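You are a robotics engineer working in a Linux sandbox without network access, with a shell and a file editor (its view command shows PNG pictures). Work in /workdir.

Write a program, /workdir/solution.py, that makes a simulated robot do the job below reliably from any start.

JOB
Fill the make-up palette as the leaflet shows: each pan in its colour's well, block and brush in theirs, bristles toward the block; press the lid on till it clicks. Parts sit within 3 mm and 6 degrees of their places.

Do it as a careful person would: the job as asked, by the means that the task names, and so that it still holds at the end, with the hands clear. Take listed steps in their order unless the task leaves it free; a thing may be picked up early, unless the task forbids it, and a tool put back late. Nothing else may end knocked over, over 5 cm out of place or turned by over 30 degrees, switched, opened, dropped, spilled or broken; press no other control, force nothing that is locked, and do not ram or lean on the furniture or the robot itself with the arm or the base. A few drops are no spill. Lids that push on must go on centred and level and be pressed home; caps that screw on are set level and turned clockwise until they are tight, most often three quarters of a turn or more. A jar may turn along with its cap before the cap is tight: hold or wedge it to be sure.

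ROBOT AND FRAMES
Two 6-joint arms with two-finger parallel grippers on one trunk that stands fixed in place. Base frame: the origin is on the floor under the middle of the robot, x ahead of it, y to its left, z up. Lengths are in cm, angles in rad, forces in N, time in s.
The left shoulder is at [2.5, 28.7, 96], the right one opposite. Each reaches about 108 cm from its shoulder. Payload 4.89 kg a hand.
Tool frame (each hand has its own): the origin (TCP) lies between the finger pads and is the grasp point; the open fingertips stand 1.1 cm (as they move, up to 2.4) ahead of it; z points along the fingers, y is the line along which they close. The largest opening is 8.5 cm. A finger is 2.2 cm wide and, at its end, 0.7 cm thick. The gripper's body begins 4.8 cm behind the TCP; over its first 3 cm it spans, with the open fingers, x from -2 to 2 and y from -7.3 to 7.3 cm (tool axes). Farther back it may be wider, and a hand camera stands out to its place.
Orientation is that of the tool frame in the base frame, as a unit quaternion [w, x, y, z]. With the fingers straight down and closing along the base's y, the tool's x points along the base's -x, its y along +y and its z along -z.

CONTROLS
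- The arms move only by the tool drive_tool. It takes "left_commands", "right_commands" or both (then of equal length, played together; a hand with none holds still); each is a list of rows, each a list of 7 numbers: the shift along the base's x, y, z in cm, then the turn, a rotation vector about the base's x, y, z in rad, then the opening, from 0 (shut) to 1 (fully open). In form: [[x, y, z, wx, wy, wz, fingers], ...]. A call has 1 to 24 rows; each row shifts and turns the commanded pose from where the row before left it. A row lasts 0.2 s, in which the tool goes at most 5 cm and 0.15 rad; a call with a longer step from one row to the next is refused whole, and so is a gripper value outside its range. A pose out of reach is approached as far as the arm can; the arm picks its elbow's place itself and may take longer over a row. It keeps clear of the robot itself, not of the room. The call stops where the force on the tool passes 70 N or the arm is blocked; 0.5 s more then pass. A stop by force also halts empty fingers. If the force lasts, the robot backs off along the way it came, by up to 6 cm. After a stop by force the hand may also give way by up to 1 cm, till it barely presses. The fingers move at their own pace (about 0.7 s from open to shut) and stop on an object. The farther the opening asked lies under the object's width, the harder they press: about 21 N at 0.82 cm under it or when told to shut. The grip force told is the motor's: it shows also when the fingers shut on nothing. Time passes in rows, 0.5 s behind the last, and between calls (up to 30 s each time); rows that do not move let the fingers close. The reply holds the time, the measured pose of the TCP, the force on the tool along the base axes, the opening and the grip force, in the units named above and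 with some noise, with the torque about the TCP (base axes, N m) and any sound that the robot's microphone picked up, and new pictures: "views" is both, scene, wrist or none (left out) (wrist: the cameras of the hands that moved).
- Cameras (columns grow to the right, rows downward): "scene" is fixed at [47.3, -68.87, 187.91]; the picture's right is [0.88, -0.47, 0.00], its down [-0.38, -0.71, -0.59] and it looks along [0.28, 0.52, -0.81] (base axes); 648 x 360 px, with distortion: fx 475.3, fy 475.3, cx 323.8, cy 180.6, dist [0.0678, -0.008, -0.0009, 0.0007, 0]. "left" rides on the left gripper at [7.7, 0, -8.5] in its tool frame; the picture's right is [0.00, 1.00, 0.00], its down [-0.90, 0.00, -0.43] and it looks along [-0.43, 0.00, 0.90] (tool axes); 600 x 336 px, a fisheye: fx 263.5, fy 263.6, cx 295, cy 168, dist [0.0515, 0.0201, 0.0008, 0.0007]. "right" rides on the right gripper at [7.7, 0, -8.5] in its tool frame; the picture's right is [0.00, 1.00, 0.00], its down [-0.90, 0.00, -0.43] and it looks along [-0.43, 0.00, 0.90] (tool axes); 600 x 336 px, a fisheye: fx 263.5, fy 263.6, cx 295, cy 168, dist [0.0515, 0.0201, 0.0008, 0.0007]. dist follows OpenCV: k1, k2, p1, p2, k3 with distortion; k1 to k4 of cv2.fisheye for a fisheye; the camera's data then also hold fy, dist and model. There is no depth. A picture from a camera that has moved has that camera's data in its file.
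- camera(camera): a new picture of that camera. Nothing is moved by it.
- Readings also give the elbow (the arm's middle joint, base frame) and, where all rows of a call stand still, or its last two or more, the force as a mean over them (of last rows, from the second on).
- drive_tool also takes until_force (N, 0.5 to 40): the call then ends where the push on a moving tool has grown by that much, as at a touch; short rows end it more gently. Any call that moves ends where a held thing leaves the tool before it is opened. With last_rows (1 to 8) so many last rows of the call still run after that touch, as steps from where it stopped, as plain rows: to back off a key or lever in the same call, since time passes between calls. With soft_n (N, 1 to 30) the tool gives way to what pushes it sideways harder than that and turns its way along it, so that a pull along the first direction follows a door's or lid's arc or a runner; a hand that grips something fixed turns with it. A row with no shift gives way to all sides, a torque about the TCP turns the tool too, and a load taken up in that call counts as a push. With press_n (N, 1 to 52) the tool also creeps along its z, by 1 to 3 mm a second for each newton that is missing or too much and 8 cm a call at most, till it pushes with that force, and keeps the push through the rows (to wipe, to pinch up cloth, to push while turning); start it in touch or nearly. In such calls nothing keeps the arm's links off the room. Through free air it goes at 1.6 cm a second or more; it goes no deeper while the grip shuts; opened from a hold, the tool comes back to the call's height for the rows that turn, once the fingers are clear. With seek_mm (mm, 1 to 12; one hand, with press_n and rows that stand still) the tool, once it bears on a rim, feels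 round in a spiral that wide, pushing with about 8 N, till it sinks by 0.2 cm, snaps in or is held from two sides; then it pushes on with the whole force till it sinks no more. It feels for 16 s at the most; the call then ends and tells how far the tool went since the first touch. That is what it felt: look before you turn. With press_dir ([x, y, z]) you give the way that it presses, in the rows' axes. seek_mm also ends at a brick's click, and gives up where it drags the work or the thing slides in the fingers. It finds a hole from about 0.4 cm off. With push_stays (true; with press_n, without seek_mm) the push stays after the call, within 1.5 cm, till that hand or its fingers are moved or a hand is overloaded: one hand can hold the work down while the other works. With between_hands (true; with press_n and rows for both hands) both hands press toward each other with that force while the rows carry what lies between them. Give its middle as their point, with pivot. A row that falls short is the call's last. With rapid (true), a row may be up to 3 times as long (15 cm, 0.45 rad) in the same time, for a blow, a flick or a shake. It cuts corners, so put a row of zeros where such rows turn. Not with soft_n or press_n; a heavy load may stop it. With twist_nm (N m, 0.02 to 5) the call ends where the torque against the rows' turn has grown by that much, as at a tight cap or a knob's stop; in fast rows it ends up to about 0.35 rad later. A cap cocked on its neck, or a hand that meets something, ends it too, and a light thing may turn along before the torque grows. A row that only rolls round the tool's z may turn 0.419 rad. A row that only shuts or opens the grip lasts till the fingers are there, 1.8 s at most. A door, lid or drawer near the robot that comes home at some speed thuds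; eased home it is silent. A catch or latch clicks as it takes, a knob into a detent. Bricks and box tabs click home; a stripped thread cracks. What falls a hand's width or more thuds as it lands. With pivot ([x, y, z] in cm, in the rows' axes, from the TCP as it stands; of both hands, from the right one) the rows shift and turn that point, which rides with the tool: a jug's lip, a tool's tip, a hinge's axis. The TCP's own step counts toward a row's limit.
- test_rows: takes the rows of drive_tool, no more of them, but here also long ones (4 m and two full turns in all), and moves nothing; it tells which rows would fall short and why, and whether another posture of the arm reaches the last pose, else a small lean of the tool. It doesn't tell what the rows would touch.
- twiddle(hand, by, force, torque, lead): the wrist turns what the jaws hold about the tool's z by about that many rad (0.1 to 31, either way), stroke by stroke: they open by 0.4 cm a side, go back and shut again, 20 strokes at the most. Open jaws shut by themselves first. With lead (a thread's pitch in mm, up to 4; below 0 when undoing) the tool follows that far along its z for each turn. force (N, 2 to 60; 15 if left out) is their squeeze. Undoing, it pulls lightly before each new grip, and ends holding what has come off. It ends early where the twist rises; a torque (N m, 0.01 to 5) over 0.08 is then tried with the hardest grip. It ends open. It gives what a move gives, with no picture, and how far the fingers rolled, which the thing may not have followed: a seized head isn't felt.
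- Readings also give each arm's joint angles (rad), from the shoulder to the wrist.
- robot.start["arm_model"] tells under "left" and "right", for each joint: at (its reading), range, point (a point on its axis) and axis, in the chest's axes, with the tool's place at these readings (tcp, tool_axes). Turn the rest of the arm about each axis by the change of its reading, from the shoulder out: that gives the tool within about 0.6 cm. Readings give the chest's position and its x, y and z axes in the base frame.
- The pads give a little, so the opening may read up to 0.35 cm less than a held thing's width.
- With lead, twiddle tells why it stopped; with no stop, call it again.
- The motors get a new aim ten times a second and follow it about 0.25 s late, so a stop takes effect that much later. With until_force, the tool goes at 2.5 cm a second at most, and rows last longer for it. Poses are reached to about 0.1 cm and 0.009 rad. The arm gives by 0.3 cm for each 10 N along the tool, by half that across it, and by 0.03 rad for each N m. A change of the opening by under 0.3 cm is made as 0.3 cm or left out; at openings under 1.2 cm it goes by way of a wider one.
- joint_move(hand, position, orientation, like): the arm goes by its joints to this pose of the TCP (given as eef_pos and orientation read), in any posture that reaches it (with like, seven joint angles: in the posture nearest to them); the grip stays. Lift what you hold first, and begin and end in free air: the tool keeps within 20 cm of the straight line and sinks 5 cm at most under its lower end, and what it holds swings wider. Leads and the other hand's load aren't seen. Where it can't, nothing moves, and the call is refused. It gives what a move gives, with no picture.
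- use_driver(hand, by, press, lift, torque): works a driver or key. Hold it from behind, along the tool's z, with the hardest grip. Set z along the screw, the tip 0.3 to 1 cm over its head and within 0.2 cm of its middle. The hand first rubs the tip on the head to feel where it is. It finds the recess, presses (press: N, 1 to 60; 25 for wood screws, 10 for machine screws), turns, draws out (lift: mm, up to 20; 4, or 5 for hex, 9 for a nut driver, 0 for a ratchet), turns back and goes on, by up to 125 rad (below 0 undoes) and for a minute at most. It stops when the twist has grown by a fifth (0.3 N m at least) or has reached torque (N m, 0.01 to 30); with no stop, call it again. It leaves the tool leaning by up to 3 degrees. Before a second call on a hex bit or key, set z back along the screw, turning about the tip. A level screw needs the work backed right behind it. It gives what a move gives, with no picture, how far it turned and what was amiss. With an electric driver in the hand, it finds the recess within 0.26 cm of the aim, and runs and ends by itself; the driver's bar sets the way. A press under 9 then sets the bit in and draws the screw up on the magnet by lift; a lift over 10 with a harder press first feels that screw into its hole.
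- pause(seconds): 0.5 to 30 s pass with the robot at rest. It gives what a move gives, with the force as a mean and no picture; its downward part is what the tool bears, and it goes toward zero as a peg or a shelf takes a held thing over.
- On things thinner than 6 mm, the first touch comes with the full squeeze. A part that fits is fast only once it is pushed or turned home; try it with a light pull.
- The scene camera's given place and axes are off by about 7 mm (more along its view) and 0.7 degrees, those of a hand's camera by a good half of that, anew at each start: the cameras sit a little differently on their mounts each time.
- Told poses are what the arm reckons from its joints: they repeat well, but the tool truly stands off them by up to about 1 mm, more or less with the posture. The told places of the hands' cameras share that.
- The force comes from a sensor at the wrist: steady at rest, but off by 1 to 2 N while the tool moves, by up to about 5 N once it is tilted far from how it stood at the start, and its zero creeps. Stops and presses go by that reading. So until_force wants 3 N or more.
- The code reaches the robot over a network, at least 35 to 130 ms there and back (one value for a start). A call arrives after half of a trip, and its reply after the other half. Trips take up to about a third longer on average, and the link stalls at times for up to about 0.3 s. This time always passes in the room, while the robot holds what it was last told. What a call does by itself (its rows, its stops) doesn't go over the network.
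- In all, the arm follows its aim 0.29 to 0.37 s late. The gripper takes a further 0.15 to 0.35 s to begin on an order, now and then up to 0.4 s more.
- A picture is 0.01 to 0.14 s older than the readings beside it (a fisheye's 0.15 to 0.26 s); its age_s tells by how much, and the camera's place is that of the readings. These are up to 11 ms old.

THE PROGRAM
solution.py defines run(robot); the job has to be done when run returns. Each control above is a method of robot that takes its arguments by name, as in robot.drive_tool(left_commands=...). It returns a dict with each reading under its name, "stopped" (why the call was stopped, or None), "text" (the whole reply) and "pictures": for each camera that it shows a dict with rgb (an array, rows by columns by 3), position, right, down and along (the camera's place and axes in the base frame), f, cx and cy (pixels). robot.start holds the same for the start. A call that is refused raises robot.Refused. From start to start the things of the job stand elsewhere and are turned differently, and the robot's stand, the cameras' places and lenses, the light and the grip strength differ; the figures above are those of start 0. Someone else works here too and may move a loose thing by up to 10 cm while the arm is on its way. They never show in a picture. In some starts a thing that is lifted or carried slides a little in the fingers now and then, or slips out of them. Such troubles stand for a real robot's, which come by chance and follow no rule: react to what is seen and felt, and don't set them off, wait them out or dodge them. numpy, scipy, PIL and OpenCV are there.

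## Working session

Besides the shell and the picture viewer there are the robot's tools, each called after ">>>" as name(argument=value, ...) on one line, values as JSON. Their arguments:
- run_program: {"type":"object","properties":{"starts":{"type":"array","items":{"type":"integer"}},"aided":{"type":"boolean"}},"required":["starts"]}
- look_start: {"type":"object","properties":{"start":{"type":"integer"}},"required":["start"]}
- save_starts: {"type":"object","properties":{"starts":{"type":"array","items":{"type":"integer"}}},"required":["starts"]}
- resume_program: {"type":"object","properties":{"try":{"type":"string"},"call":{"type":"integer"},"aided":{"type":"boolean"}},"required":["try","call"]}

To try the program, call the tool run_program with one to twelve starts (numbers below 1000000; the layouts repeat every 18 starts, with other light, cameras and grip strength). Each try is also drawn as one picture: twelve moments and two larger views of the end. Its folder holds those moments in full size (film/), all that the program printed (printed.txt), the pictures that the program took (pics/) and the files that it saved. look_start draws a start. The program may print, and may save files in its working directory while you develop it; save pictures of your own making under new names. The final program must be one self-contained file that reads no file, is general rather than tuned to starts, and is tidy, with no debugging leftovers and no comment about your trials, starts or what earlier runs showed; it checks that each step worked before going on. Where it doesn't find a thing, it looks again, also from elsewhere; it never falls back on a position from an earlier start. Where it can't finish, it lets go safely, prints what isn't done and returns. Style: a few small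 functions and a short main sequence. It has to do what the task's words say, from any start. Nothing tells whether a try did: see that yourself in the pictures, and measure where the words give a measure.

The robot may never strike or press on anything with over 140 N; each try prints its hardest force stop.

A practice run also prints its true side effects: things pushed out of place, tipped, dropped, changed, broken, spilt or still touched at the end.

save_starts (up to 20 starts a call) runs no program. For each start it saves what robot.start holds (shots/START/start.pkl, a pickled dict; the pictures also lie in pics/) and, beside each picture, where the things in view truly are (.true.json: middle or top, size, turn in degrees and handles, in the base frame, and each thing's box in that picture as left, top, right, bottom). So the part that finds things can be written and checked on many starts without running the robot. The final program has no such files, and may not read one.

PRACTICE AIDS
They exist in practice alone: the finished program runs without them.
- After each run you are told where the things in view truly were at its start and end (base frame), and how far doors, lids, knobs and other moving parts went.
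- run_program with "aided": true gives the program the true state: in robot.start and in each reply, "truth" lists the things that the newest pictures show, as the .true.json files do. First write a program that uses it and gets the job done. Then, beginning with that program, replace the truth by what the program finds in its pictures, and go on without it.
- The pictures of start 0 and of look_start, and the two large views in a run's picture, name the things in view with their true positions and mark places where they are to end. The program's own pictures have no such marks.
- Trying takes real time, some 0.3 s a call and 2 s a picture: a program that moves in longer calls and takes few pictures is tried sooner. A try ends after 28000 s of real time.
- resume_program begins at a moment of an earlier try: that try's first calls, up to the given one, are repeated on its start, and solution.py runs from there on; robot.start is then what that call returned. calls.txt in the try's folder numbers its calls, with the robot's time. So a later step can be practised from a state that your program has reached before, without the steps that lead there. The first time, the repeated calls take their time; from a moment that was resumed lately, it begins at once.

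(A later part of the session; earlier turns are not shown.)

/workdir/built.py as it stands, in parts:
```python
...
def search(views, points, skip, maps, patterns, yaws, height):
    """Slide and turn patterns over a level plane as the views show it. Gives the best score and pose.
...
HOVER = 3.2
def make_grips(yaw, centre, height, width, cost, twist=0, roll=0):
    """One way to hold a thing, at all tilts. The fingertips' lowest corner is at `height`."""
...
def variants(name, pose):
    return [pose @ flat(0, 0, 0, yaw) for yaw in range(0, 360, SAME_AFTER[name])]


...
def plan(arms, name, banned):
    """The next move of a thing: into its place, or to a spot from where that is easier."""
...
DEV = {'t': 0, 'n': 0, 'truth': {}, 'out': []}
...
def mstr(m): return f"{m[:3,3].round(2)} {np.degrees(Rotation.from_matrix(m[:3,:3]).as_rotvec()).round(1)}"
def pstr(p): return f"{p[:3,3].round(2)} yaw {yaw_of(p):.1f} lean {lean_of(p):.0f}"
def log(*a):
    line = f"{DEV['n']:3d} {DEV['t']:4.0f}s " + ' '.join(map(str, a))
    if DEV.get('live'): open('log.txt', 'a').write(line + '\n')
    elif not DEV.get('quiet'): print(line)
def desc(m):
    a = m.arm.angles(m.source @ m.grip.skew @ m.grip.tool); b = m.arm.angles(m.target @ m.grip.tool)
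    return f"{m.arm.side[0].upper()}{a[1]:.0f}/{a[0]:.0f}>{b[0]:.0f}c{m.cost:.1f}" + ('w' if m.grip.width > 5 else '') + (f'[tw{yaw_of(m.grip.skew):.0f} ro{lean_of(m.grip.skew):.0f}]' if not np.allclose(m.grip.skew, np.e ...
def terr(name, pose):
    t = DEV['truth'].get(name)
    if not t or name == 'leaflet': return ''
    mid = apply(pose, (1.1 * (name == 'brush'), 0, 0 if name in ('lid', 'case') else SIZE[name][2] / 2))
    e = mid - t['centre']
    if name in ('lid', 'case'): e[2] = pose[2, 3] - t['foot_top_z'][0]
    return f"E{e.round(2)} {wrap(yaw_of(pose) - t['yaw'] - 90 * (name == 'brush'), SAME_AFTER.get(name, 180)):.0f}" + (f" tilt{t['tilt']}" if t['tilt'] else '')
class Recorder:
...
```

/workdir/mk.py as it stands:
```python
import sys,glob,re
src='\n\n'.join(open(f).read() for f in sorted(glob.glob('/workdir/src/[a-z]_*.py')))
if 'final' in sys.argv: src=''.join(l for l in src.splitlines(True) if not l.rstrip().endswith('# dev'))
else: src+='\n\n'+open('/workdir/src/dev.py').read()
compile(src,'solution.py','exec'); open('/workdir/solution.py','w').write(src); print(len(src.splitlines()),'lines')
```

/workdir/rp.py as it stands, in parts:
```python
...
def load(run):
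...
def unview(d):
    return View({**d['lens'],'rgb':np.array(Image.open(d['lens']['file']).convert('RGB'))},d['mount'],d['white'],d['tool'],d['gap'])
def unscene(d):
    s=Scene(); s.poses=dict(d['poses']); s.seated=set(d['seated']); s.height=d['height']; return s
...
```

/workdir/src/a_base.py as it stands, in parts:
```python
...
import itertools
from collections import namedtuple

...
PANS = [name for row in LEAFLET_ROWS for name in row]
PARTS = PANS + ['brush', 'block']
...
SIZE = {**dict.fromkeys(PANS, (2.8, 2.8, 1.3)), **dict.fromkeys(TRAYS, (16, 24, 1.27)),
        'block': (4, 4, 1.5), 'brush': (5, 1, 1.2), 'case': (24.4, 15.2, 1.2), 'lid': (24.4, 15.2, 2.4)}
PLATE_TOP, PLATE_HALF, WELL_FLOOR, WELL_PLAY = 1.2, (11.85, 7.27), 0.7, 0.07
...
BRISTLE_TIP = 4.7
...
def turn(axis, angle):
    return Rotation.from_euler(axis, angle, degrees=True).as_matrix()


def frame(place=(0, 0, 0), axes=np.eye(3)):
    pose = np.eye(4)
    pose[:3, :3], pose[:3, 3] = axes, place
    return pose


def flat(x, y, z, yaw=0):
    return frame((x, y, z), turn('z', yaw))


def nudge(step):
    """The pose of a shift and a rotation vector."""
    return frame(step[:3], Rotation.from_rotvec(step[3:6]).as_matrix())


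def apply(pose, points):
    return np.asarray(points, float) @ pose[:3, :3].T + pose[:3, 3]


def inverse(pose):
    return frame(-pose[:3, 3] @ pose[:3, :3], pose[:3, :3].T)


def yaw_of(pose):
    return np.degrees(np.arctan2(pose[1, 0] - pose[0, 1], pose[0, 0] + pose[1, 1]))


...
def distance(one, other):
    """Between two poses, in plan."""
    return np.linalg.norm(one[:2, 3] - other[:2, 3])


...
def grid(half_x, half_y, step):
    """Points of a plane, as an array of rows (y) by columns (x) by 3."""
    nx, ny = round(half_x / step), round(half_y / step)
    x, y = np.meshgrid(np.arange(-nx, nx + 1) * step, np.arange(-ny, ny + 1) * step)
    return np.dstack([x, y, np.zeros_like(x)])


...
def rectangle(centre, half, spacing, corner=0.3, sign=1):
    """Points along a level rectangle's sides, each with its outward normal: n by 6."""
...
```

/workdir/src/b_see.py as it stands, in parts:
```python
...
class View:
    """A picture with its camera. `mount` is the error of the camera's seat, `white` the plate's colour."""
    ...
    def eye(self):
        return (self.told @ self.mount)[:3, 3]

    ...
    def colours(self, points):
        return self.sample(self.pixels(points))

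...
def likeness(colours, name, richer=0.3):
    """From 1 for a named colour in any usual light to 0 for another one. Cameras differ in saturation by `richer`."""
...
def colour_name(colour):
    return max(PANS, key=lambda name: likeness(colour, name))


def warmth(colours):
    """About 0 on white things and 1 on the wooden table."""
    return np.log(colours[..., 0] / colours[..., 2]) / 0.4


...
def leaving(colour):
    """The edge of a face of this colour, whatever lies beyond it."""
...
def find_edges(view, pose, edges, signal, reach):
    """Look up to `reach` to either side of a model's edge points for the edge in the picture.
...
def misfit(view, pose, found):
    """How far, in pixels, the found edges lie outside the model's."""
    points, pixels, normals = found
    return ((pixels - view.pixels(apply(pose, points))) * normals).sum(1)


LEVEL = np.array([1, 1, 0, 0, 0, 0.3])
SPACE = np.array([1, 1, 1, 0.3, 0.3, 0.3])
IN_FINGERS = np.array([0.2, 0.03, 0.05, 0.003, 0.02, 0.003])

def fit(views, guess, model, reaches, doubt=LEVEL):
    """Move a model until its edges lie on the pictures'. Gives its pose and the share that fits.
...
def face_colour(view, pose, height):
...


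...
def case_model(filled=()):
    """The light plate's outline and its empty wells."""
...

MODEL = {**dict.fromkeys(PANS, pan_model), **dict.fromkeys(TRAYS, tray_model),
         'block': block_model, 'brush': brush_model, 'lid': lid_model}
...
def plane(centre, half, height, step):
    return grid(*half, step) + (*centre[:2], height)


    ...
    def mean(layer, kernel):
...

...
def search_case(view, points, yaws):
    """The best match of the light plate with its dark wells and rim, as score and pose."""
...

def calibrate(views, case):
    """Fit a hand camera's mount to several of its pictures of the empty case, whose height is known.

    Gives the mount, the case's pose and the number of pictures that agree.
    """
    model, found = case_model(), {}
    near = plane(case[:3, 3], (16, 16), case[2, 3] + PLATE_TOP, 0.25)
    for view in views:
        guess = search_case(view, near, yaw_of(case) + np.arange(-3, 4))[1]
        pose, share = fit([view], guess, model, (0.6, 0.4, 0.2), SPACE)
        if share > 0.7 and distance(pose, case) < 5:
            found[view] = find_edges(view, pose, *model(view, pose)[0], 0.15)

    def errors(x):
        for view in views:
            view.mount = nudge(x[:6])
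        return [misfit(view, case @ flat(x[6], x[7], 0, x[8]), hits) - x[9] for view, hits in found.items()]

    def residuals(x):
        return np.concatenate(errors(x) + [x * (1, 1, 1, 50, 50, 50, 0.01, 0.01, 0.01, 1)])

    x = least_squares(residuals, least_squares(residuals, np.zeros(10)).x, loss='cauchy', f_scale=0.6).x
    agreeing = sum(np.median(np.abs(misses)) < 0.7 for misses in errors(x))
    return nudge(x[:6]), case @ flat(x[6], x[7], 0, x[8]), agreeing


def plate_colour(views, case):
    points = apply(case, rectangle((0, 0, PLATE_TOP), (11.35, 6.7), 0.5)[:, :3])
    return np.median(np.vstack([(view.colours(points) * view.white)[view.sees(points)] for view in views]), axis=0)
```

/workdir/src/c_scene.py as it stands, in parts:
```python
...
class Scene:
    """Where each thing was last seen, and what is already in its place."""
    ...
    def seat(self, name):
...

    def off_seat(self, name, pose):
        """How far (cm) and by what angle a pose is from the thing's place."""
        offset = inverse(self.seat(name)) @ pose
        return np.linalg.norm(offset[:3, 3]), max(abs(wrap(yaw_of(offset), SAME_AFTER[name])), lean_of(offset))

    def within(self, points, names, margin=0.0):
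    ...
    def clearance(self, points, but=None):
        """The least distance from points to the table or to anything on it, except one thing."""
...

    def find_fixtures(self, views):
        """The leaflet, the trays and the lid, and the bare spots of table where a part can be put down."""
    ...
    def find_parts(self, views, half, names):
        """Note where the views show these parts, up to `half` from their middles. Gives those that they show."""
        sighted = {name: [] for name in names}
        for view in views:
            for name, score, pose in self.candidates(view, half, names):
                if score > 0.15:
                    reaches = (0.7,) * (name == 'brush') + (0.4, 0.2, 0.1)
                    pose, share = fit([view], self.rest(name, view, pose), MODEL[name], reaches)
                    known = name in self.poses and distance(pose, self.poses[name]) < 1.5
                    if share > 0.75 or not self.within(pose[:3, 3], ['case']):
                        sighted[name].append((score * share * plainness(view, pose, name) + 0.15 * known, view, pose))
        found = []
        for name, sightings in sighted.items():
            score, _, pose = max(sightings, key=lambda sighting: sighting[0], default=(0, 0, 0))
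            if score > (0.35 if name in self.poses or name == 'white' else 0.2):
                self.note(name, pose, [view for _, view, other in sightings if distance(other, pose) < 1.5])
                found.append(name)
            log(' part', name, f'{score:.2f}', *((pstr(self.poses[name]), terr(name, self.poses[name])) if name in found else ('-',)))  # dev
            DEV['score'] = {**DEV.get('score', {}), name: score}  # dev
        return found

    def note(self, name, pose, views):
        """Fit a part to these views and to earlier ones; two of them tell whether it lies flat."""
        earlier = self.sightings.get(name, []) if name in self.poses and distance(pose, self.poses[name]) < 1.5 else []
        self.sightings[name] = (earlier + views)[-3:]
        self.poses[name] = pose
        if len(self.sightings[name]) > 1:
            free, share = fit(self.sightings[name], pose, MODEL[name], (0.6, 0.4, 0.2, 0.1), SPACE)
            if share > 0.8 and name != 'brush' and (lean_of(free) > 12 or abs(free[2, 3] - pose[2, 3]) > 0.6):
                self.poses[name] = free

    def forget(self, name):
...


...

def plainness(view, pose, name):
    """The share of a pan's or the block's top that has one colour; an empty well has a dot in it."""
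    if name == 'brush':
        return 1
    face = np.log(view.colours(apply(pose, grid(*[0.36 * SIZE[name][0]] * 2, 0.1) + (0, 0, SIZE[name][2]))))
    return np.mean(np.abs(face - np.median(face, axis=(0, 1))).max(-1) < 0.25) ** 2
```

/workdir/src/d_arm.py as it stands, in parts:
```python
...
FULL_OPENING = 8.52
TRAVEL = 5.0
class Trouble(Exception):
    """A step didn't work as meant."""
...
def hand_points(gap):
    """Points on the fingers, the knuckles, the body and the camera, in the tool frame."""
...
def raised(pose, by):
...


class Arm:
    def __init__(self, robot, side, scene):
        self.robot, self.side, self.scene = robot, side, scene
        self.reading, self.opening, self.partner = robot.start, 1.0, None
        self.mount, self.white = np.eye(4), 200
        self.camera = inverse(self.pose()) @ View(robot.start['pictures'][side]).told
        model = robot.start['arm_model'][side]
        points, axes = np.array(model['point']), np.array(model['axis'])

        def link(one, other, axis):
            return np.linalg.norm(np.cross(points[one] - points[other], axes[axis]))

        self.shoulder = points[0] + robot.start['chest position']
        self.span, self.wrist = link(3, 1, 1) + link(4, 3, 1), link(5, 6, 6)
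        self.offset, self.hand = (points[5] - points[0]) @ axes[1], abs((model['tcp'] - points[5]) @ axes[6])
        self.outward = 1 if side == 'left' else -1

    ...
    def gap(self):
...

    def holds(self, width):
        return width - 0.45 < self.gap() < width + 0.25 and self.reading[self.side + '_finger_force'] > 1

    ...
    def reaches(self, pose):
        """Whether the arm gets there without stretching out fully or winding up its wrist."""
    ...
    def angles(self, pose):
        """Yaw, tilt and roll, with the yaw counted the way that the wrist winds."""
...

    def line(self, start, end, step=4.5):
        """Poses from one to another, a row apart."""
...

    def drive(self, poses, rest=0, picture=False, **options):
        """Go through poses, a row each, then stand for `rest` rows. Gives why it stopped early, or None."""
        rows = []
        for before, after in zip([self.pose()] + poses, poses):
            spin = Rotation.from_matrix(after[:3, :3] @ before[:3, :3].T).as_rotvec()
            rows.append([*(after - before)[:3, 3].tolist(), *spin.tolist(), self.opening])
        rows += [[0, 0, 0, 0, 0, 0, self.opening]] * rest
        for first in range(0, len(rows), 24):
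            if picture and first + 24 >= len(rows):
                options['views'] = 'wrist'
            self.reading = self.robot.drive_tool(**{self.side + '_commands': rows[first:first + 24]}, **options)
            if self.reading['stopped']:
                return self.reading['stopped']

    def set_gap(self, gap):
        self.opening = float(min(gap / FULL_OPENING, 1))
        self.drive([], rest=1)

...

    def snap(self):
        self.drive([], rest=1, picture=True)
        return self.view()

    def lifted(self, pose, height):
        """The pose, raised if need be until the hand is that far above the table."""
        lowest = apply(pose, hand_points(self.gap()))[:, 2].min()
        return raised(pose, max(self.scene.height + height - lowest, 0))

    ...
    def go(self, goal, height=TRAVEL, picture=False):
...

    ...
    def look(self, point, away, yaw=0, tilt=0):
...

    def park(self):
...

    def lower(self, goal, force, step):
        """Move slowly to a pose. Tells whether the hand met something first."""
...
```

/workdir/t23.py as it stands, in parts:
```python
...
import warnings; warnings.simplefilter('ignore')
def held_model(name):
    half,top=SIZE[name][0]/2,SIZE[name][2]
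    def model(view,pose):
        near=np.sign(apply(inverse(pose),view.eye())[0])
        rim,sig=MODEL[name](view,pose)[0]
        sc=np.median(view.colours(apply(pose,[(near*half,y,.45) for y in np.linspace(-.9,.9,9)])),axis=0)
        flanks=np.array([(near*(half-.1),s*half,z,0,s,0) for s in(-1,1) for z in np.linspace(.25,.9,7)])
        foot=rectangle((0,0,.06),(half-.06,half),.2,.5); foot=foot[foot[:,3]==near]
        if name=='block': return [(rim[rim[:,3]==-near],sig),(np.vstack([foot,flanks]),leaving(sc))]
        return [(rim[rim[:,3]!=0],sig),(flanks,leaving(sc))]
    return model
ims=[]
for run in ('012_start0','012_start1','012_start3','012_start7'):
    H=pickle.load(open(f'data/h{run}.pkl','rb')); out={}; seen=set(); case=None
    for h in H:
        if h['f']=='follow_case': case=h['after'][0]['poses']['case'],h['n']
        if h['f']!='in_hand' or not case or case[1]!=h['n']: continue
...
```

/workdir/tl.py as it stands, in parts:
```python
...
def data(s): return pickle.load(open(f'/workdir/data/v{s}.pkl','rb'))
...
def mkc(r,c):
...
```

View /workdir/tmp/sheet.png

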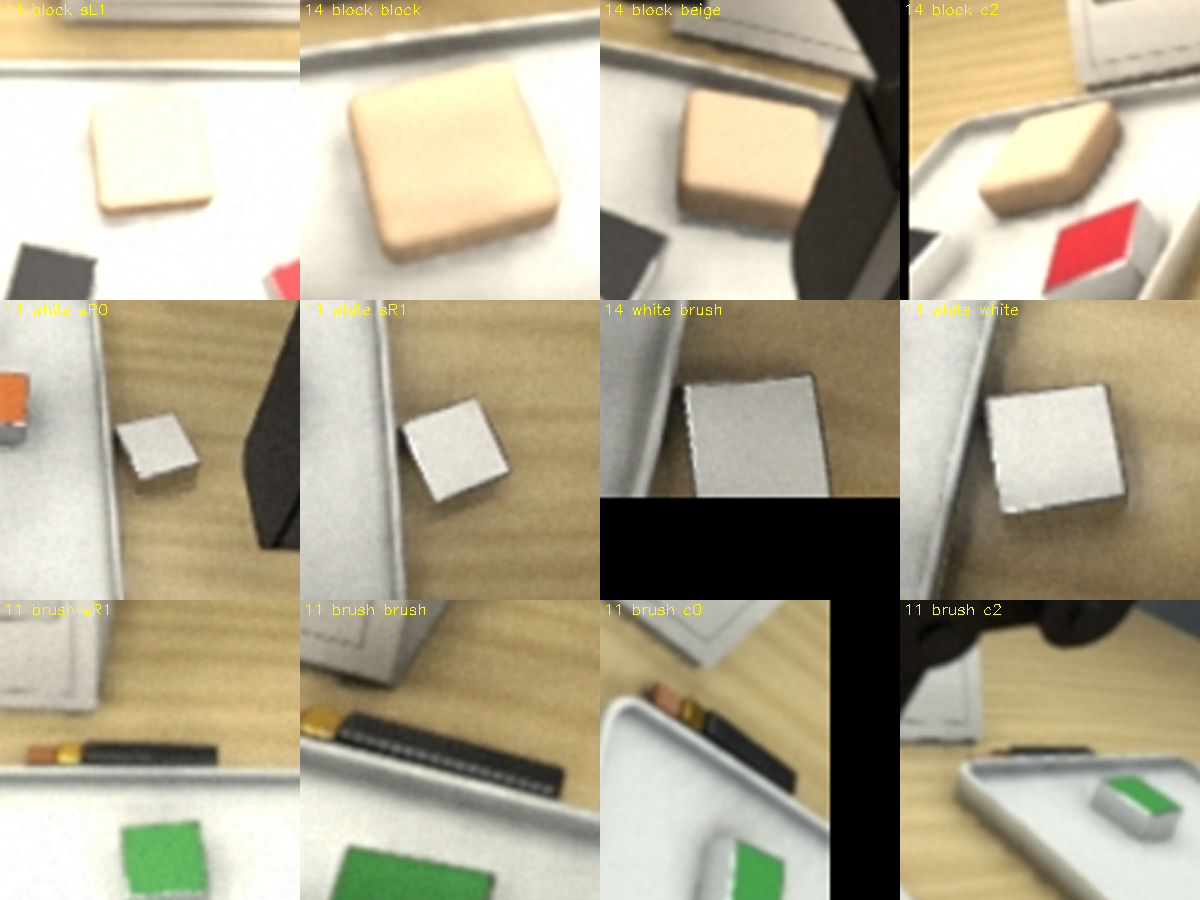

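```bash
cd /workdir; cp -r src src_013; python3 - <<'E'
def sub(f,old,new):
    s=open('src/'+f).read(); assert s.count(old)==1,(f,old,s.count(old)); open('src/'+f,'w').write(s.replace(old,new))
def between(f,a,b,new):
    s=open('src/'+f).read(); i=s.index(a); j=s.index(b,i) if b else len(s); open('src/'+f,'w').write(s[:i]+new+s[j:])
sub('a_base.py','from collections import namedtuple','from collections import Counter, defaultdict, namedtuple\nfrom contextlib import suppress')
sub('b_see.py','IN_FINGERS = np.array([0.2, 0.03, 0.05, 0.003, 0.02, 0.003])','IN_FINGERS = np.array([0.2, 0.06, 0.03, 0.003, 0.02, 0.003])')
sub('b_see.py','''MODEL = {**dict''','''def held_model(name):
    """Between the fingers a top's sides lie in shade, so the outline of the side toward the camera stands in."""
    def model(view, pose):
        (rim, top), = MODEL[name](view, pose)
        half, near = SIZE[name][0] / 2, np.sign(apply(inverse(pose), view.eye())[0])
        front = leaving(np.median(view.colours(apply(pose, grid(0, 0.9, 0.2) + (near * half, 0, 0.45))), axis=(0, 1)))
        flanks = np.array([(near * (half - 0.1), side * view.gap / 2, z, 0, side, 0)
                           for side in (-1, 1) for z in np.linspace(0.25, 0.9, 7)])
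        if name in PANS:
            return [(rim[rim[:, 3] != 0], top), (flanks, front)]
        foot = rectangle((0, 0, 0.06), (half - 0.06, half), 0.2, 0.6)
        return [(rim[rim[:, 3] == -near], top), (np.vstack([foot[foot[:, 3] == near], flanks]), front)]
    return MODEL[name] if name in ('brush', 'lid') else model


MODEL = {**dict''')
between('b_see.py','def calibrate(','def plate_colour','''def calibrate(views, case):
    """Fit a hand camera's mount to several of its pictures of the empty case, whose height is known.

    Gives the mount, the case's pose and the views that agree.
    """
    model, found = case_model(), {}
    near = plane(case[:3, 3], (16, 16), case[2, 3] + PLATE_TOP, 0.25)
    for view in views:
        view.mount = np.eye(4)
        guess = search_case(view, near, yaw_of(case) + np.arange(-3, 4))[1]
        pose, share = fit([view], guess, model, (0.6, 0.4, 0.2), SPACE)
        if share > 0.7 and distance(pose, case) < 2.2:
            found[view] = find_edges(view, pose, *model(view, pose)[0], 0.15)

    def errors(x):
        for view in views:
            view.mount = nudge(x[:6])
        return [misfit(view, case @ flat(x[6], x[7], 0, x[8]), hits) - x[9] for view, hits in found.items()]

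    def residuals(x):
        return np.concatenate(errors(x) + [x * (1, 1, 1, 50, 50, 50, 0.01, 0.01, 0.01, 1)])

    x = least_squares(residuals, least_squares(residuals, np.zeros(10)).x, loss='cauchy', f_scale=0.6).x
    agreeing = [view for view, misses in zip(found, errors(x)) if np.median(np.abs(misses)) < 0.7]
    return nudge(x[:6]), case @ flat(x[6], x[7], 0, x[8]), agreeing


''')
# scene
sub('c_scene.py','''    def off_seat(self''','''    def missing(self):
        return [name for name in PARTS if name not in self.seated]

    def off_seat(self''')
sub('c_scene.py','''                    if share > 0.75 or not self.within(pose[:3, 3], ['case']):
                        sighted[name].append((score * share * plainness(view, pose, name) + 0.15 * known, view, pose))''',
'''                    if share > 0.75 or not self.within(pose[:3, 3], ['case']):
                        sighted[name].append((score * share * plainness(view, pose, name) + 0.15 * known, view, pose))''')
sub('c_scene.py','''    def note(self''','''    def follow(self, name, view):
        """Refit a thing to a picture. Tells whether it is still about where it was."""
        model = case_model(self.seated) if name == 'case' else MODEL[name]
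        pose, share = fit([view], self.poses[name], model, (0.8, 0.4, 0.2, 0.1))
        log(' follow', name, f'{share:.2f}', mstr(inverse(self.poses[name]) @ pose), terr(name, pose))  # dev
        found = share > (0.55 if name in ('lid', 'brush') else 0.7) and (name not in PARTS or shows(view, pose, name))
        if found:
            self.poses[name] = pose
        return found

    def sits(self, name, views):
        """Whether pictures show a part in its place. Where its edges aren't clear, what was felt counts."""
        pose, share = fit(views, self.seat(name), MODEL[name], (0.4, 0.2, 0.1), SPACE if views[1:] else LEVEL)
        off, angle = self.off_seat(name, pose)
        log(' sits', name, f'{share:.2f} {off:.2f} {angle:.1f}', [int(shows(v, self.seat(name), name)) for v in views], mstr(inverse(self.seat(name)) @ pose), terr(name, self.seat(name)))  # dev
        placed = off < 0.33 and angle < 6 if share > 0.6 else name in self.seated
        return placed and any(shows(view, self.seat(name), name) for view in views)

    def note(self''')
between('c_scene.py','def plainness(',None,'''def plainness(view, pose, name):
    """The share of a pan's or the block's top that has one colour; an empty well has a dot in it."""
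    if name == 'brush':
        return 1
    if name in PANS and colour_name(face_colour(view, pose, SIZE[name][2])) != name:
        return 0
    face = np.log(view.colours(apply(pose, grid(*[0.36 * SIZE[name][0]] * 2, 0.1) + (0, 0, SIZE[name][2]))))
    return np.mean(np.abs(face - np.median(face, axis=(0, 1))).max(-1) < 0.25) ** 2


def shows(view, pose, name):
    """Whether a picture has the part's colours at this pose; for the brush, a dark handle and a warm tuft."""
    if name == 'brush':
        handle, tuft = view.colours(apply(pose, [(-1.5, 0, 1), (BRISTLE_TIP - 0.8, 0, 0.8)]))
        return handle.mean() < 0.65 and warmth(handle) < 0.7 < warmth(tuft)
    return plainness(view, pose, name) > 0.65 and likeness(face_colour(view, pose, SIZE[name][2]), name) > 0.08
''')
# arm
sub('d_arm.py',"self.mount, self.white = np.eye(4), 200","self.mount, self.white, self.clicked = np.eye(4), 200, False")
sub('d_arm.py',"width - 0.45 < self.gap()","width - 0.7 < self.gap()")
sub('d_arm.py','''            self.reading = self.robot.drive_tool(**{self.side + '_commands': rows[first:first + 24]}, **options)
''','''            try:
                self.reading = self.robot.drive_tool(**{self.side + '_commands': rows[first:first + 24]}, **options)
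            except self.robot.Refused as refusal:
                raise Trouble(f'the {self.side} hand refused a move: {refusal}') from refusal
            self.clicked |= any(sound in str(self.reading.get('heard')) for sound in ('click', 'snap'))
''')
between('d_arm.py','    def snap(self)','    def lifted','')
open('src/d_arm.py','a').write('''
    def rub(self, over, inner, outer):
        """From a touch, press lightly and go round a spiral about a pose, so that a held thing finds its opening."""
        centre = raised(over, self.pose()[2, 3] - over[2, 3] - 0.12)
        radii = np.sqrt(np.linspace(inner ** 2, outer ** 2, round(440 * (outer ** 2 - inner ** 2)) + 2))
        self.drive([centre] + [flat(0, 0, 0) @ frame(turn('z', 4500 * r)[:, 0] * r) @ centre for r in radii] + [centre])
'''.replace("flat(0, 0, 0) @ ",""))
E
cat > src/f_steps.py <<'E'
# ---------------------------------------------------------------------- looking

def middle(pose):
    return pose[:3, 3].copy()


def locate_case(robot, arm):
    """Find the case from afar, then from close by."""
    scene = arm.scene
    table = plane((85, 5), (30, 45), scene.height + PLATE_TOP, 0.3)
    score, pose = search_case(View(robot.camera(camera='scene')['pictures']['scene']), table, range(-180, 180, 3))
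    for centre in [middle(pose)] * int(score > 0.45) + [(80, y, scene.height) for y in (10, -10, 30)]:
        view = arm.look(centre, 26)
        score, pose = search_case(view, plane(centre, (26, 26), scene.height + PLATE_TOP, 0.25), range(-180, 180, 3))
        pose, share = fit([view], pose, case_model(), (0.8, 0.5, 0.3, 0.2), SPACE)
        log('case', f'{score:.2f} {share:.2f}', pstr(pose), terr('case', pose))  # dev
        if share > 0.7:
            scene.poses['case'] = flat(*middle(pose), yaw_of(pose))
            scene.height = pose[2, 3]
            return
    raise Trouble('the case is not to be seen')


def feel_height(arm):
    """Touch the case's plate between its wells, which tells the table's height."""
    scene = arm.scene
    spot = apply(scene.poses['case'], (-2.8, 2.2 * np.sign(np.sin(np.radians(yaw_of(scene.poses['case'])))), PLATE_TOP))
    tools = [flat(*spot) @ grip.tool for grip in make_grips(0, (0, 0), 0, 0, 0)]
    tool = next((tool for tool in tools if arm.reaches(raised(tool, HOVER))), tools[-1])
    arm.opening = 0.0
    arm.go(raised(tool, 2))
    arm.lower(raised(tool, -2), 3, 0.15)
    arm.drive([], rest=2)
    height = apply(arm.pose(), hand_points(0))[:, 2].min() - PLATE_TOP
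    log('height', height, scene.height, arm.angles(tool).round(), arm.reading[arm.side + '_contact_force'])  # dev
    arm.drive([raised(arm.pose(), 3)])
    if abs(height - scene.height) > 1:
        raise Trouble('the case was not felt where it was seen')
    scene.height = scene.poses['case'][2, 3] = height


def overlook(arm, closely=False):
    """Pictures of this arm's side of the table."""
    spots = ((-16, 20), (-3, 20), (8, 20), (8, 35), (-3, 36), (-16, 35)) if closely else ((-12, 27), (5, 27))
    views = []
    for ahead, aside in spots:
        with suppress(Trouble):
            point = middle(arm.scene.poses['case']) + (ahead, aside * arm.outward, 0)
            views.append(arm.look(point, *((18, 0, 15) if closely else (27,))))
    return views


def tune_camera(arm, views):
    """Learn how the hand's camera sits, and the colour of the light, from these and more pictures of the empty case."""
    scene, close = arm.scene, []
    for yaw, tilt in ((-50, 0), (0, 25), (50, 0), (25, 15), (-25, 15), (0, 0)):
        close.append(arm.look(middle(scene.poses['case']), 20, yaw * arm.outward, tilt))
        if len(close) >= 3:
            mount, case, agreeing = calibrate(views + close, scene.poses['case'])
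            log('mount', arm.side, mstr(mount), pstr(case), terr('case', case), len(agreeing))  # dev
            if len(agreeing) >= 4 and close[-1] in agreeing:
                arm.mount, scene.poses['case'] = mount, case
                arm.white = plate_colour([view for view in close if view in agreeing], case)
                for view in views:
                    view.white = arm.white
                return
    raise Trouble(f'the {arm.side} camera could not be tuned')


def front_view(arm):
    return arm.look(middle(arm.scene.poses['case']) - (17, 0, 0), 27)


def take_stock(scene, views):
    """Note all that is still loose on the table."""
    for name in scene.missing():
        scene.forget(name)
    scene.find_fixtures(views)
    scene.find_parts(views, (20, 29), scene.missing())


def set_up(robot, arms):
    """Measure the table and the cameras against the case; begin anew if it is moved meanwhile."""
    for _ in range(5):
        try:
            locate_case(robot, arms[1])
            feel_height(arms[1])
            views = []
            for arm in arms[::-1]:
                side = overlook(arm)
                tune_camera(arm, side)
                views += side
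            return take_stock(arms[0].scene, [front_view(arms[0])] + views)
        except Trouble as trouble:
            print(f'Once more: {trouble}.')
            log('TROUBLE', trouble)  # dev
    raise Trouble('the table could not be measured')


def find_case(arm):
    """Look at the case from above, and around for it if it has been moved. Gives the last view."""
    scene = arm.scene
    for away in (22, 30, 24, 33, 22):
        last = scene.poses['case']
        view = arm.look(middle(last), away)
        if scene.follow('case', view):
            return view
        around = plane(middle(last), (28, 28), scene.height + PLATE_TOP, 0.25)
        score, pose = search_case(view, around, yaw_of(last) + np.arange(-60, 61, 2))
        log('case', f'{score:.2f}', pstr(pose), terr('case', pose))  # dev
        if score > 0.3:
            scene.poses['case'] = pose
    raise Trouble('the case is not to be seen')


def inspect(arm):
    """Look at the case from three sides and note which parts sit in it. Gives the views."""
    scene = arm.scene
    views = [find_case(arm)]
    case = scene.poses['case']
    for yaw in (-50, 50):
        view = arm.look(middle(case), 22, yaw, 10)
        if not scene.follow('case', view):
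            raise Trouble('the case is not where it was')
        view.mount = inverse(view.told) @ case @ inverse(scene.poses['case']) @ view.told @ view.mount
        views.append(view)
        scene.poses['case'] = case
    scene.seated = {name for name in PARTS if scene.sits(name, views)}
    return views


def survey(arms, closely):
    """Look over the whole table anew."""
    views = inspect(arms[0])
    take_stock(arms[0].scene, [front_view(arms[0])] + views + overlook(arms[0], closely) + overlook(arms[1], closely))


# ------------------------------------------------------------ taking and placing

def nearest(name, pose, other):
    """Of the poses that look alike, the one most like another."""
    return min(variants(name, pose), key=lambda variant: np.abs(variant - other)[:3, :3].sum())


def aim(move, name):
    """Hover over the thing and look at it closely. Gives its pose, or None if the grip no longer fits."""
    arm, grip, scene = move.arm, move.grip, move.arm.scene
    arm.opening = min(grip.opening / FULL_OPENING, 1)
    view = arm.go(raised(move.source @ grip.skew @ grip.tool, HOVER), picture=True)
    near = [other for other in scene.missing() if other in scene.poses and distance(scene.poses[other], move.source) < 6]
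    if name not in scene.find_parts([view], (11, 11), near) and not scene.follow(name, view):
        raise Trouble(f'the {name} is not where it was')
    source = nearest(name, scene.poses[name], move.source)
    room = scene.clearance(apply(source @ grip.skew @ grip.tool, hand_points(grip.opening)), but=name)
    change = np.abs(source - move.source)
    log(' aim', mstr(inverse(move.source) @ source), f'room {room:.2f}')  # dev
    return source if room > 0 and change.max() < 0.8 and change[:3, :3].max() < 0.2 else None


def take(move, name, source, banned):
    """Go down round the thing and shut the fingers. Gives its pose in the tool's frame."""
    arm, grip = move.arm, move.grip
    tool = source @ grip.skew @ grip.tool
    arm.drive(arm.line(arm.pose(), raised(tool, 1.5), 1), rest=1)
    arm.lower(tool, 4, 0.25)
    log(' down', mstr(inverse(tool) @ arm.pose()), bool(arm.reading['stopped']), arm.reading[arm.side + '_contact_force'])  # dev
    if arm.pose()[2, 3] < tool[2, 3] + 0.25:
        arm.set_gap(grip.width - 0.9)
        log(' gap', arm.gap(), arm.reading[arm.side + '_finger_force'], arm.reading[arm.side + '_contact_force'])  # dev
        if arm.holds(grip.width):
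            held = inverse(grip.tool)
            held[[0, 2], 3] = (inverse(arm.pose()) @ source @ grip.skew)[[0, 2], 3]
            return held
        arm.set_gap(grip.opening)
    banned.append(tool)
    arm.drive([raised(arm.pose(), HOVER)])
    raise Trouble(f'the fingers did not get round the {name}')


def in_hand(view, name, held):
    """The thing's pose in the tool's frame; it may have slid along the pads or turned between them."""
    pose, share = fit([view], view.tool @ held, held_model(name), (0.5, 0.3, 0.15, 0.1), IN_FINGERS)
    log(' held', f'{share:.2f}', mstr(inverse(view.tool @ held) @ pose), terr(name, pose), 'gap', view.gap)  # dev
    return inverse(view.tool) @ pose if share > 0.5 else held


def sink(move, tool):
    """Lower the held thing; where it meets a rim, feel for the opening. Tells whether it went all the way down."""
    arm = move.arm
    arm.drive(arm.line(arm.pose(), raised(tool, 1.2), 1), rest=1)
    for spiral in [None] + [(0.04, 0.2), (0.16, 0.35)] * move.final:
        if spiral:
            arm.rub(tool, *spiral)
            log(' rub', mstr(flat(*-tool[:3, 3]) @ arm.pose() @ frame(axes=tool[:3, :3].T)), bool(arm.reading['stopped']), arm.reading[arm.side + '_contact_force'])  # dev
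        arm.lower(raised(tool, -0.4), 4, 0.12)
        short = arm.pose()[2, 3] - tool[2, 3]
        log(' in', mstr(flat(*-tool[:3, 3]) @ arm.pose() @ frame(axes=tool[:3, :3].T)), bool(arm.reading['stopped']), arm.reading[arm.side + '_contact_force'])  # dev
        if short < (0.22 if move.final else 0.6) or not arm.holds(move.grip.width):
            return True
    return False


def set_down(move, name, taken):
    """Carry the thing over its target, look at both, and lower it. Gives the target."""
    arm, scene, target, held = move.arm, move.arm.scene, move.target, taken
    for _ in range(3):
        view = arm.go(raised(target @ inverse(held), HOVER), TRAVEL + 1.5 * (name == 'lid'), picture=True)
        if not arm.holds(move.grip.width):
            raise Trouble(f'the {name} slipped out')
        if move.final:
            if not scene.follow('case', view):
                raise Trouble('the case is not where it was')
            target = nearest(name, scene.seat(name), target)
        held = in_hand(view, name, taken)
        arm.clicked = False
        if sink(move, target @ inverse(held)) and (name != 'lid' or press_home(arm, target @ inverse(held))):
            return target
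    raise Trouble(f'the {name} does not go in')


def press_home(arm, tool):
    """Press the lid down till it clicks."""
    for force in (25, 38):
        arm.lower(raised(tool, -2), force, 0.15)
        log(' press', mstr(flat(*-tool[:3, 3]) @ arm.pose() @ frame(axes=tool[:3, :3].T)), arm.clicked, arm.reading[arm.side + '_contact_force'])  # dev
        if arm.clicked:
            return True
    return False


def let_go(arm, grip):
    arm.set_gap(grip.width + 0.5)
    arm.drive(arm.line(arm.pose(), raised(arm.pose(), HOVER), 1.2), rest=3, picture=True)
    return arm.view()


def put_back(move, tool):
    """Lay what the hand still holds down where it was taken from, or else right below."""
    arm = move.arm
    if arm.holds(move.grip.width):
        with suppress(Trouble):
            arm.go(raised(tool, HOVER))
        arm.lower(raised(arm.pose(), -8), 4, 0.25)
    let_go(arm, move.grip)


def shift(arms, name, banned):
    """Make the thing's next move: into its place, or to where it is easier to take."""
    scene = arms[0].scene
    if name not in scene.poses:
        raise Trouble(f'the {name} is not to be seen')
    move = plan(arms, name, banned)
    log('MOVE', name, desc(move))  # dev
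    source = aim(move, name)
    if source is None:
        return
    held = take(move, name, source, banned)
    scene.forget(name)
    taken_at = move.arm.pose()
    try:
        scene.poses[name] = set_down(move, name, held)
    except Trouble:
        put_back(move, taken_at)
        scene.poses[name] = source
        raise
    view = let_go(move.arm, move.grip)
    if move.final:
        scene.seated.add(name)
        if name != 'lid' and not (scene.follow('case', view) and scene.sits(name, [view])):
            raise Trouble(f'the {name} does not sit in its place')


def fill(arms):
    """Work in the leaflet's order. After any trouble the table is looked over; what keeps failing waits till last."""
    scene, banned, failures, trouble = arms[0].scene, defaultdict(list), Counter(), None
    for _ in range(90):
        name = min(scene.missing() or ['lid'], key=lambda name: failures[name] // 4)
        if 'lid' in scene.seated or failures[name] >= 8:
            return
        if sum(failures.values()) >= 9: return log('NOTE abort')  # dev
        try:
            if trouble or name not in scene.poses:
                survey(arms, closely=failures[name] % 2 == 0)
                trouble = None
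            elif name == 'lid':
                inspect(arms[0])
            if name not in scene.seated and not (name == 'lid' and scene.missing()):
                shift(arms, name, banned[name])
        except Trouble as error:
            print(f'Once more: {error}.')
            log('TROUBLE', error)  # dev
            failures[name] += 1
            trouble = error


def run(robot):
    robot = Recorder(robot)  # dev
    scene = Scene()
    arms = [Arm(robot, side, scene) for side in ('left', 'right')]
    arms[0].partner, arms[1].partner = arms[1], arms[0]
    try:
        set_up(robot, arms)
        fill(arms)
    except Trouble as trouble:
        print(f'Stopped: {trouble}.')
    except Exception:  # dev
        log(traceback.format_exc()); print(traceback.format_exc())  # dev
    for arm in arms:
        with suppress(Trouble):
            arm.park()
    undone = [name for name in PARTS + ['lid'] if name not in scene.seated]
    print('Not in place: ' + ', '.join(undone) if undone else 'The palette is filled and shut.')
E
python3 mk.py; cat > t25.py <<'E'
from rp import *
import warnings; warnings.simplefilter('ignore')
DEV['quiet']=True
for run in ('012_start0','012_start1','012_start3','012_start7'):
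    H=pickle.load(open(f'data/h{run}.pkl','rb')); sh=[];st=[];hb=[]
    for h in H:
        if h['f']=='follow_case':
            sc=unscene(h['args'][0]); v=unview(h['args'][1])
            p,q=fit([v],sc.poses['case'],case_model(sc.seated),(.8,.4,.2,.1)); sh.append((round(q,2),round(distance(p,h['after'][0]['poses']['case']),2),h['n']))
        if h['f']=='sits' and h['args'][2]!='lid':
            sc=unscene(h['args'][0]); v=unview(h['args'][1]); n=h['args'][2]; sc.seated.add(n)
            p,q=fit([v],sc.poses['case'],case_model(sc.seated),(.8,.4,.2,.1)); ok=sc.follow('case',v)
            pose,share=fit([v],sc.seat(n),MODEL[n],(.4,.2,.1))
            st.append(f"{n} c{q:.2f} s{share:.2f} o{sc.off_seat(n,pose)[0]:.2f} p{plainness(v,sc.seat(n),n):.2f} {'ok' if ok and sc.sits(n,[v]) else 'NO'}")
        if h['f']=='in_hand' and h['args'][1]=='block':
            v=unview(h['args'][0]); g=v.tool@h['args'][2]; p,q=fit([v],g,held_model('block'),(.5,.3,.15,.1),IN_FINGERS); DEV['truth']=h['truth']; hb.append(f"{q:.2f} {mstr(inverse(g)@p)} {terr('block',p)}")
    print(run,'case low',sorted(sh)[:4],'max shift',max(s[1] for s in sh)); print('  ',' | '.join(st)); print('  ',hb[:2])
E
python3 t25.py
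```

```text
1357 lines
012_start0 case low [(np.float64(0.8), np.float64(0.0), 489), (np.float64(0.81), np.float64(0.0), 492), (np.float64(0.81), np.float64(0.0), 495), (np.float64(0.81), np.float64(0.0), 498)] max shift 0.01
   beige c1.00 s0.84 o0.04 p1.00 ok | white c1.00 s0.73 o0.09 p0.89 ok | pink c0.98 s0.98 o0.07 p1.00 ok | red c1.00 s1.00 o0.04 p0.79 ok | orange c1.00 s0.66 o0.20 p0.59 NO | brush c0.97 s0.98 o0.03 p1.00 ok | purple c0.99 s1.00 o0.02 p1.00 ok | block c0.86 s0.54 o0.06 p1.00 ok
   ['0.83 [0.28 0.01 0.01] [-0.  -0.1  0. ] E[-0.13  0.05  0.03] -2', '0.49 [0.11 0.   0.  ] [-0.  0.  0.] E[-0.13  0.09  0.03] -1 tilt6']
012_start1 case low [(np.float64(0.81), np.float64(0.0), 249), (np.float64(0.81), np.float64(0.0), 252), (np.float64(0.82), np.float64(0.0), 196), (np.float64(0.82), np.float64(0.0), 255)] max shift 0.0
   black c1.00 s1.00 o0.02 p0.97 ok | brown c1.00 s1.00 o0.08 p1.00 ok | beige c1.00 s0.89 o0.04 p0.91 ok | white c1.00 s1.00 o0.03 p1.00 ok | pink c0.99 s0.98 o0.07 p1.00 ok | red c1.00 s1.00 o0.02 p0.99 ok | orange c1.00 s1.00 o0.01 p1.00 ok | yellow c0.98 s0.95 o0.03 p0.95 ok | purple c1.00 s1.00 o0.02 p0.93 ok | green c1.00 s1.00 o0.07 p1.00 ok | brush c0.93 s0.88 o0.07 p1.00 ok | block c0.88 s0.88 o0.32 p1.00 ok | blue c0.99 s1.00 o0.04 p0.97 ok | teal c1.00 s1.00 o0.01 p0.91 ok
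   ['0.54 [ 0.19 -0.03  0.  ] [-0. -0.  0.] E[ 0.02 -0.04  0.06] -0', '0.20 [ 0.03 -0.01 -0.  ] [0.  0.1 0. ] E[-0.37  0.02  0.4 ] 1 tilt2']
012_start3 case low [(np.float64(0.84), np.float64(0.0), 223), (np.float64(0.85), np.float64(0.0), 220), (np.float64(0.88), np.float64(0.0), 261), (np.float64(0.88), np.float64(0.0), 264)] max shift 0.0
   black c1.00 s1.00 o0.05 p0.72 ok | beige c1.00 s0.82 o0.04 p0.98 ok | white c1.00 s1.00 o0.05 p0.98 ok | pink c1.00 s0.82 o0.03 p0.99 ok | red c1.00 s1.00 o0.05 p1.00 ok | orange c0.96 s1.00 o0.02 p1.00 ok | yellow c0.96 s0.84 o0.03 p1.00 ok | purple c1.00 s1.00 o0.02 p0.99 ok | green c0.98 s1.00 o0.06 p1.00 ok | brush c0.94 s0.95 o0.02 p1.00 ok | block c0.99 s0.83 o0.08 p0.97 ok | brown c0.99 s1.00 o0.05 p0.50 NO | blue c1.00 s1.00 o0.02 p1.00 ok | teal c1.00 s1.00 o0.06 p1.00 ok
   ['0.83 [-0.11  0.01 -0.  ] [ 0.   0.3 -0. ] E[ 0.01 -0.05  0.08] 0 tilt1', '0.66 [ 0.1   0.09 -0.  ] [-0.  -0.4 -0. ] E[0.23 0.01 0.02] -0 tilt7']
012_start7 case low [(np.float64(0.85), np.float64(0.0), 200), (np.float64(0.85), np.float64(0.0), 213), (np.float64(0.86), np.float64(0.0), 194), (np.float64(0.86), np.float64(0.0), 197)] max shift 0.0
   black c1.00 s1.00 o0.03 p0.66 ok | brown c1.00 s1.00 o0.04 p0.75 ok | beige c1.00 s0.68 o0.02 p1.00 ok | pink c0.99 s0.95 o0.07 p1.00 ok | red c1.00 s1.00 o0.06 p0.99 ok | orange c0.97 s1.00 o0.05 p1.00 ok | yellow c1.00 s1.00 o0.04 p1.00 ok | green c0.99 s0.98 o0.08 p0.85 ok | brush c0.89 s0.93 o0.04 p1.00 ok | white c0.99 s0.89 o0.06 p1.00 ok | block c0.99 s0.94 o0.07 p0.92 ok | purple c0.99 s1.00 o0.01 p1.00 ok
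   ['0.83 [ 0.14  0.   -0.  ] [-0.   0.4  0. ] E[-0.09  0.02  0.01] -0', '0.83 [ 0.14 -0.    0.  ] [ 0.   0.3 -0. ] E[-0.02 -0.04  0.02] -0 tilt1']
```

```bash
cd /workdir; cat > t26.py <<'E'
from rp import *
import warnings; warnings.simplefilter('ignore')
def pl(view,pose,name,tol):
    face=np.log(view.colours(apply(pose,grid(*[0.36*SIZE[name][0]]*2,0.1)+(0,0,SIZE[name][2]))))
    return np.mean(np.abs(face-np.median(face,axis=(0,1))).max(-1)<tol)**2
C=pickle.load(open('data/cal.pkl','rb')); E=[];F=[];B=[]
for s in range(18):
    V=data(s); sc=Scene(); sc.poses['case']=C[s]['case']
    for k in ('c0','c1','c2'):
        v=mkc(V[k],C[s])
        for n in PANS:
            p=sc.seat(n)
            if colour_name(face_colour(v,p,1.3))==n: E.append([pl(v,p,n,t) for t in (.25,.35,.45)]+[n,s,k])
        B.append((shows(v,sc.seat('block'),'block'),shows(v,sc.seat('brush'),'brush')))
for run in ('012_start0','012_start1','012_start3','012_start7'):
    for h in pickle.load(open(f'data/h{run}.pkl','rb')):
        if h['f']=='sits' and h['args'][2] in PANS:
            sc=unscene(h['args'][0]); v=unview(h['args'][1]); n=h['args'][2]; F.append([pl(v,sc.seat(n),n,t) for t in (.25,.35,.45)])
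print('empty',np.percentile([e[:3] for e in E],[50,90,99,100],axis=0).round(2).T.tolist(),sorted(E,key=lambda e:-e[1])[:5]); print('full',np.percentile(F,[0,5,50],axis=0).round(2).T.tolist(),np.sum(B,0))
E
python3 t26.py
```

```text
empty [[0.08, 0.26, 0.5, 0.63], [0.15, 0.38, 0.76, 0.79], [0.28, 0.53, 0.88, 0.9]] [[np.float64(0.6120135128881484), np.float64(0.7901234567901234), np.float64(0.9027154323558599), 'pink', 11, 'c0'], [np.float64(0.6334860474802165), np.float64(0.7901234567901234), np.float64(0.9027154323558599), 'pink', 12, 'c0'], [np.float64(0.4089036975334352), np.float64(0.7780760074248899), np.float64(0.8185941043083901), 'pink', 4, 'c0'], [np.float64(0.24886749862454427), np.float64(0.7346938775510203), np.float64(0.8144960176058329), 'pink', 10, 'c0'], [np.float64(0.20773751677541766), np.float64(0.7346938775510203), np.float64(0.8185941043083901), 'pink', 16, 'c0']]
full [[0.52, 0.63, 0.99], [0.82, 0.98, 1.0], [0.83, 1.0, 1.0]] [1 0]
```

```bash
cd /workdir; python3 - <<'E'
def sub(f,old,new):
    s=open('src/'+f).read(); assert s.count(old)==1,(f,old,s.count(old)); open('src/'+f,'w').write(s.replace(old,new))
sub('c_scene.py',".max(-1) < 0.25) ** 2",".max(-1) < 0.33) ** 2")
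sub('c_scene.py',"plainness(view, pose, name) > 0.65","plainness(view, pose, name) > 0.68")
sub('c_scene.py',"placed = off < 0.33 and","placed = off < (0.5 if name == 'block' else 0.33) and")
E
python3 mk.py; cat > lg.py <<'E'
import sys,re,glob
def brief(f,pat=None):
    out=[];cur='';prev=''
    for l in open(f):
        m=re.match(r'\s*(\d+)\s+(\d+)s (.*)',l.rstrip())
        if not m: cur+=' '+l.strip()[:150]; continue
        n,t,x=m.groups(); x=x.strip(); w=x.split()[0]
        nums=re.findall(r'-?\d+\.?\d*',x)
        if w=='MOVE': out.append(cur); cur=f'{n} {t}s '+x[5:]
        elif w=='in': cur+=f' i{nums[2]}'
        elif w=='press': cur+=f' press{nums[2]}'
        elif w=='down' and abs(float(nums[2]))>.1: cur+=f' down{nums[2]}'
        elif w=='gap' and nums[0] not in('2.81','1.0'): cur+=f' g{nums[0]}'
        elif w=='held' and (float(nums[0])<.7 or abs(float(nums[1]))>.25): cur+=f' h{nums[0]}/{nums[1]}'
        elif w=='follow' and (float(nums[0])<.78 or max(abs(float(nums[1])),abs(float(nums[2])))>.25): cur+=f' {x.split()[1]}:{nums[0]}/{nums[1]},{nums[2]}'
        elif w=='sits':
            many=x.count(',')>=2
            if '1' in x[x.index('['):x.index(']')] and (float(nums[1])>.22 or float(nums[2])>4 or float(nums[0])<.6) or not many and '[0]' in x: cur+=f' sits{"*"*many} {x.split()[1]} '+' '.join(nums[:3])+'[0]'*('[0]' in x)
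        elif w in('TROUBLE','short','HEARD','Traceback','NOTE'): cur+=' !'+x.replace('TROUBLE ','').replace('the ','')[:(70 if w!='HEARD' else 14)].split(' right_')[0]
        elif w=='keep' and 'leaflet' in x: cur+=' [survey]'
        elif w=='part' and x.endswith('-') and prev!='aim?': cur+=' -'+x.split()[1]
    out.append(cur); out.append(f'end {n} {t}s')
    return [o for o in out if not pat or re.search(pat,o)]
if __name__=='__main__':
    for f in sorted(glob.glob(f'runs/{sys.argv[1]}/log.txt')):
        print('==',f); print('\n'.join(brief(f,sys.argv[2] if len(sys.argv)>2 else None)))
E
```

```text
1357 lines
```

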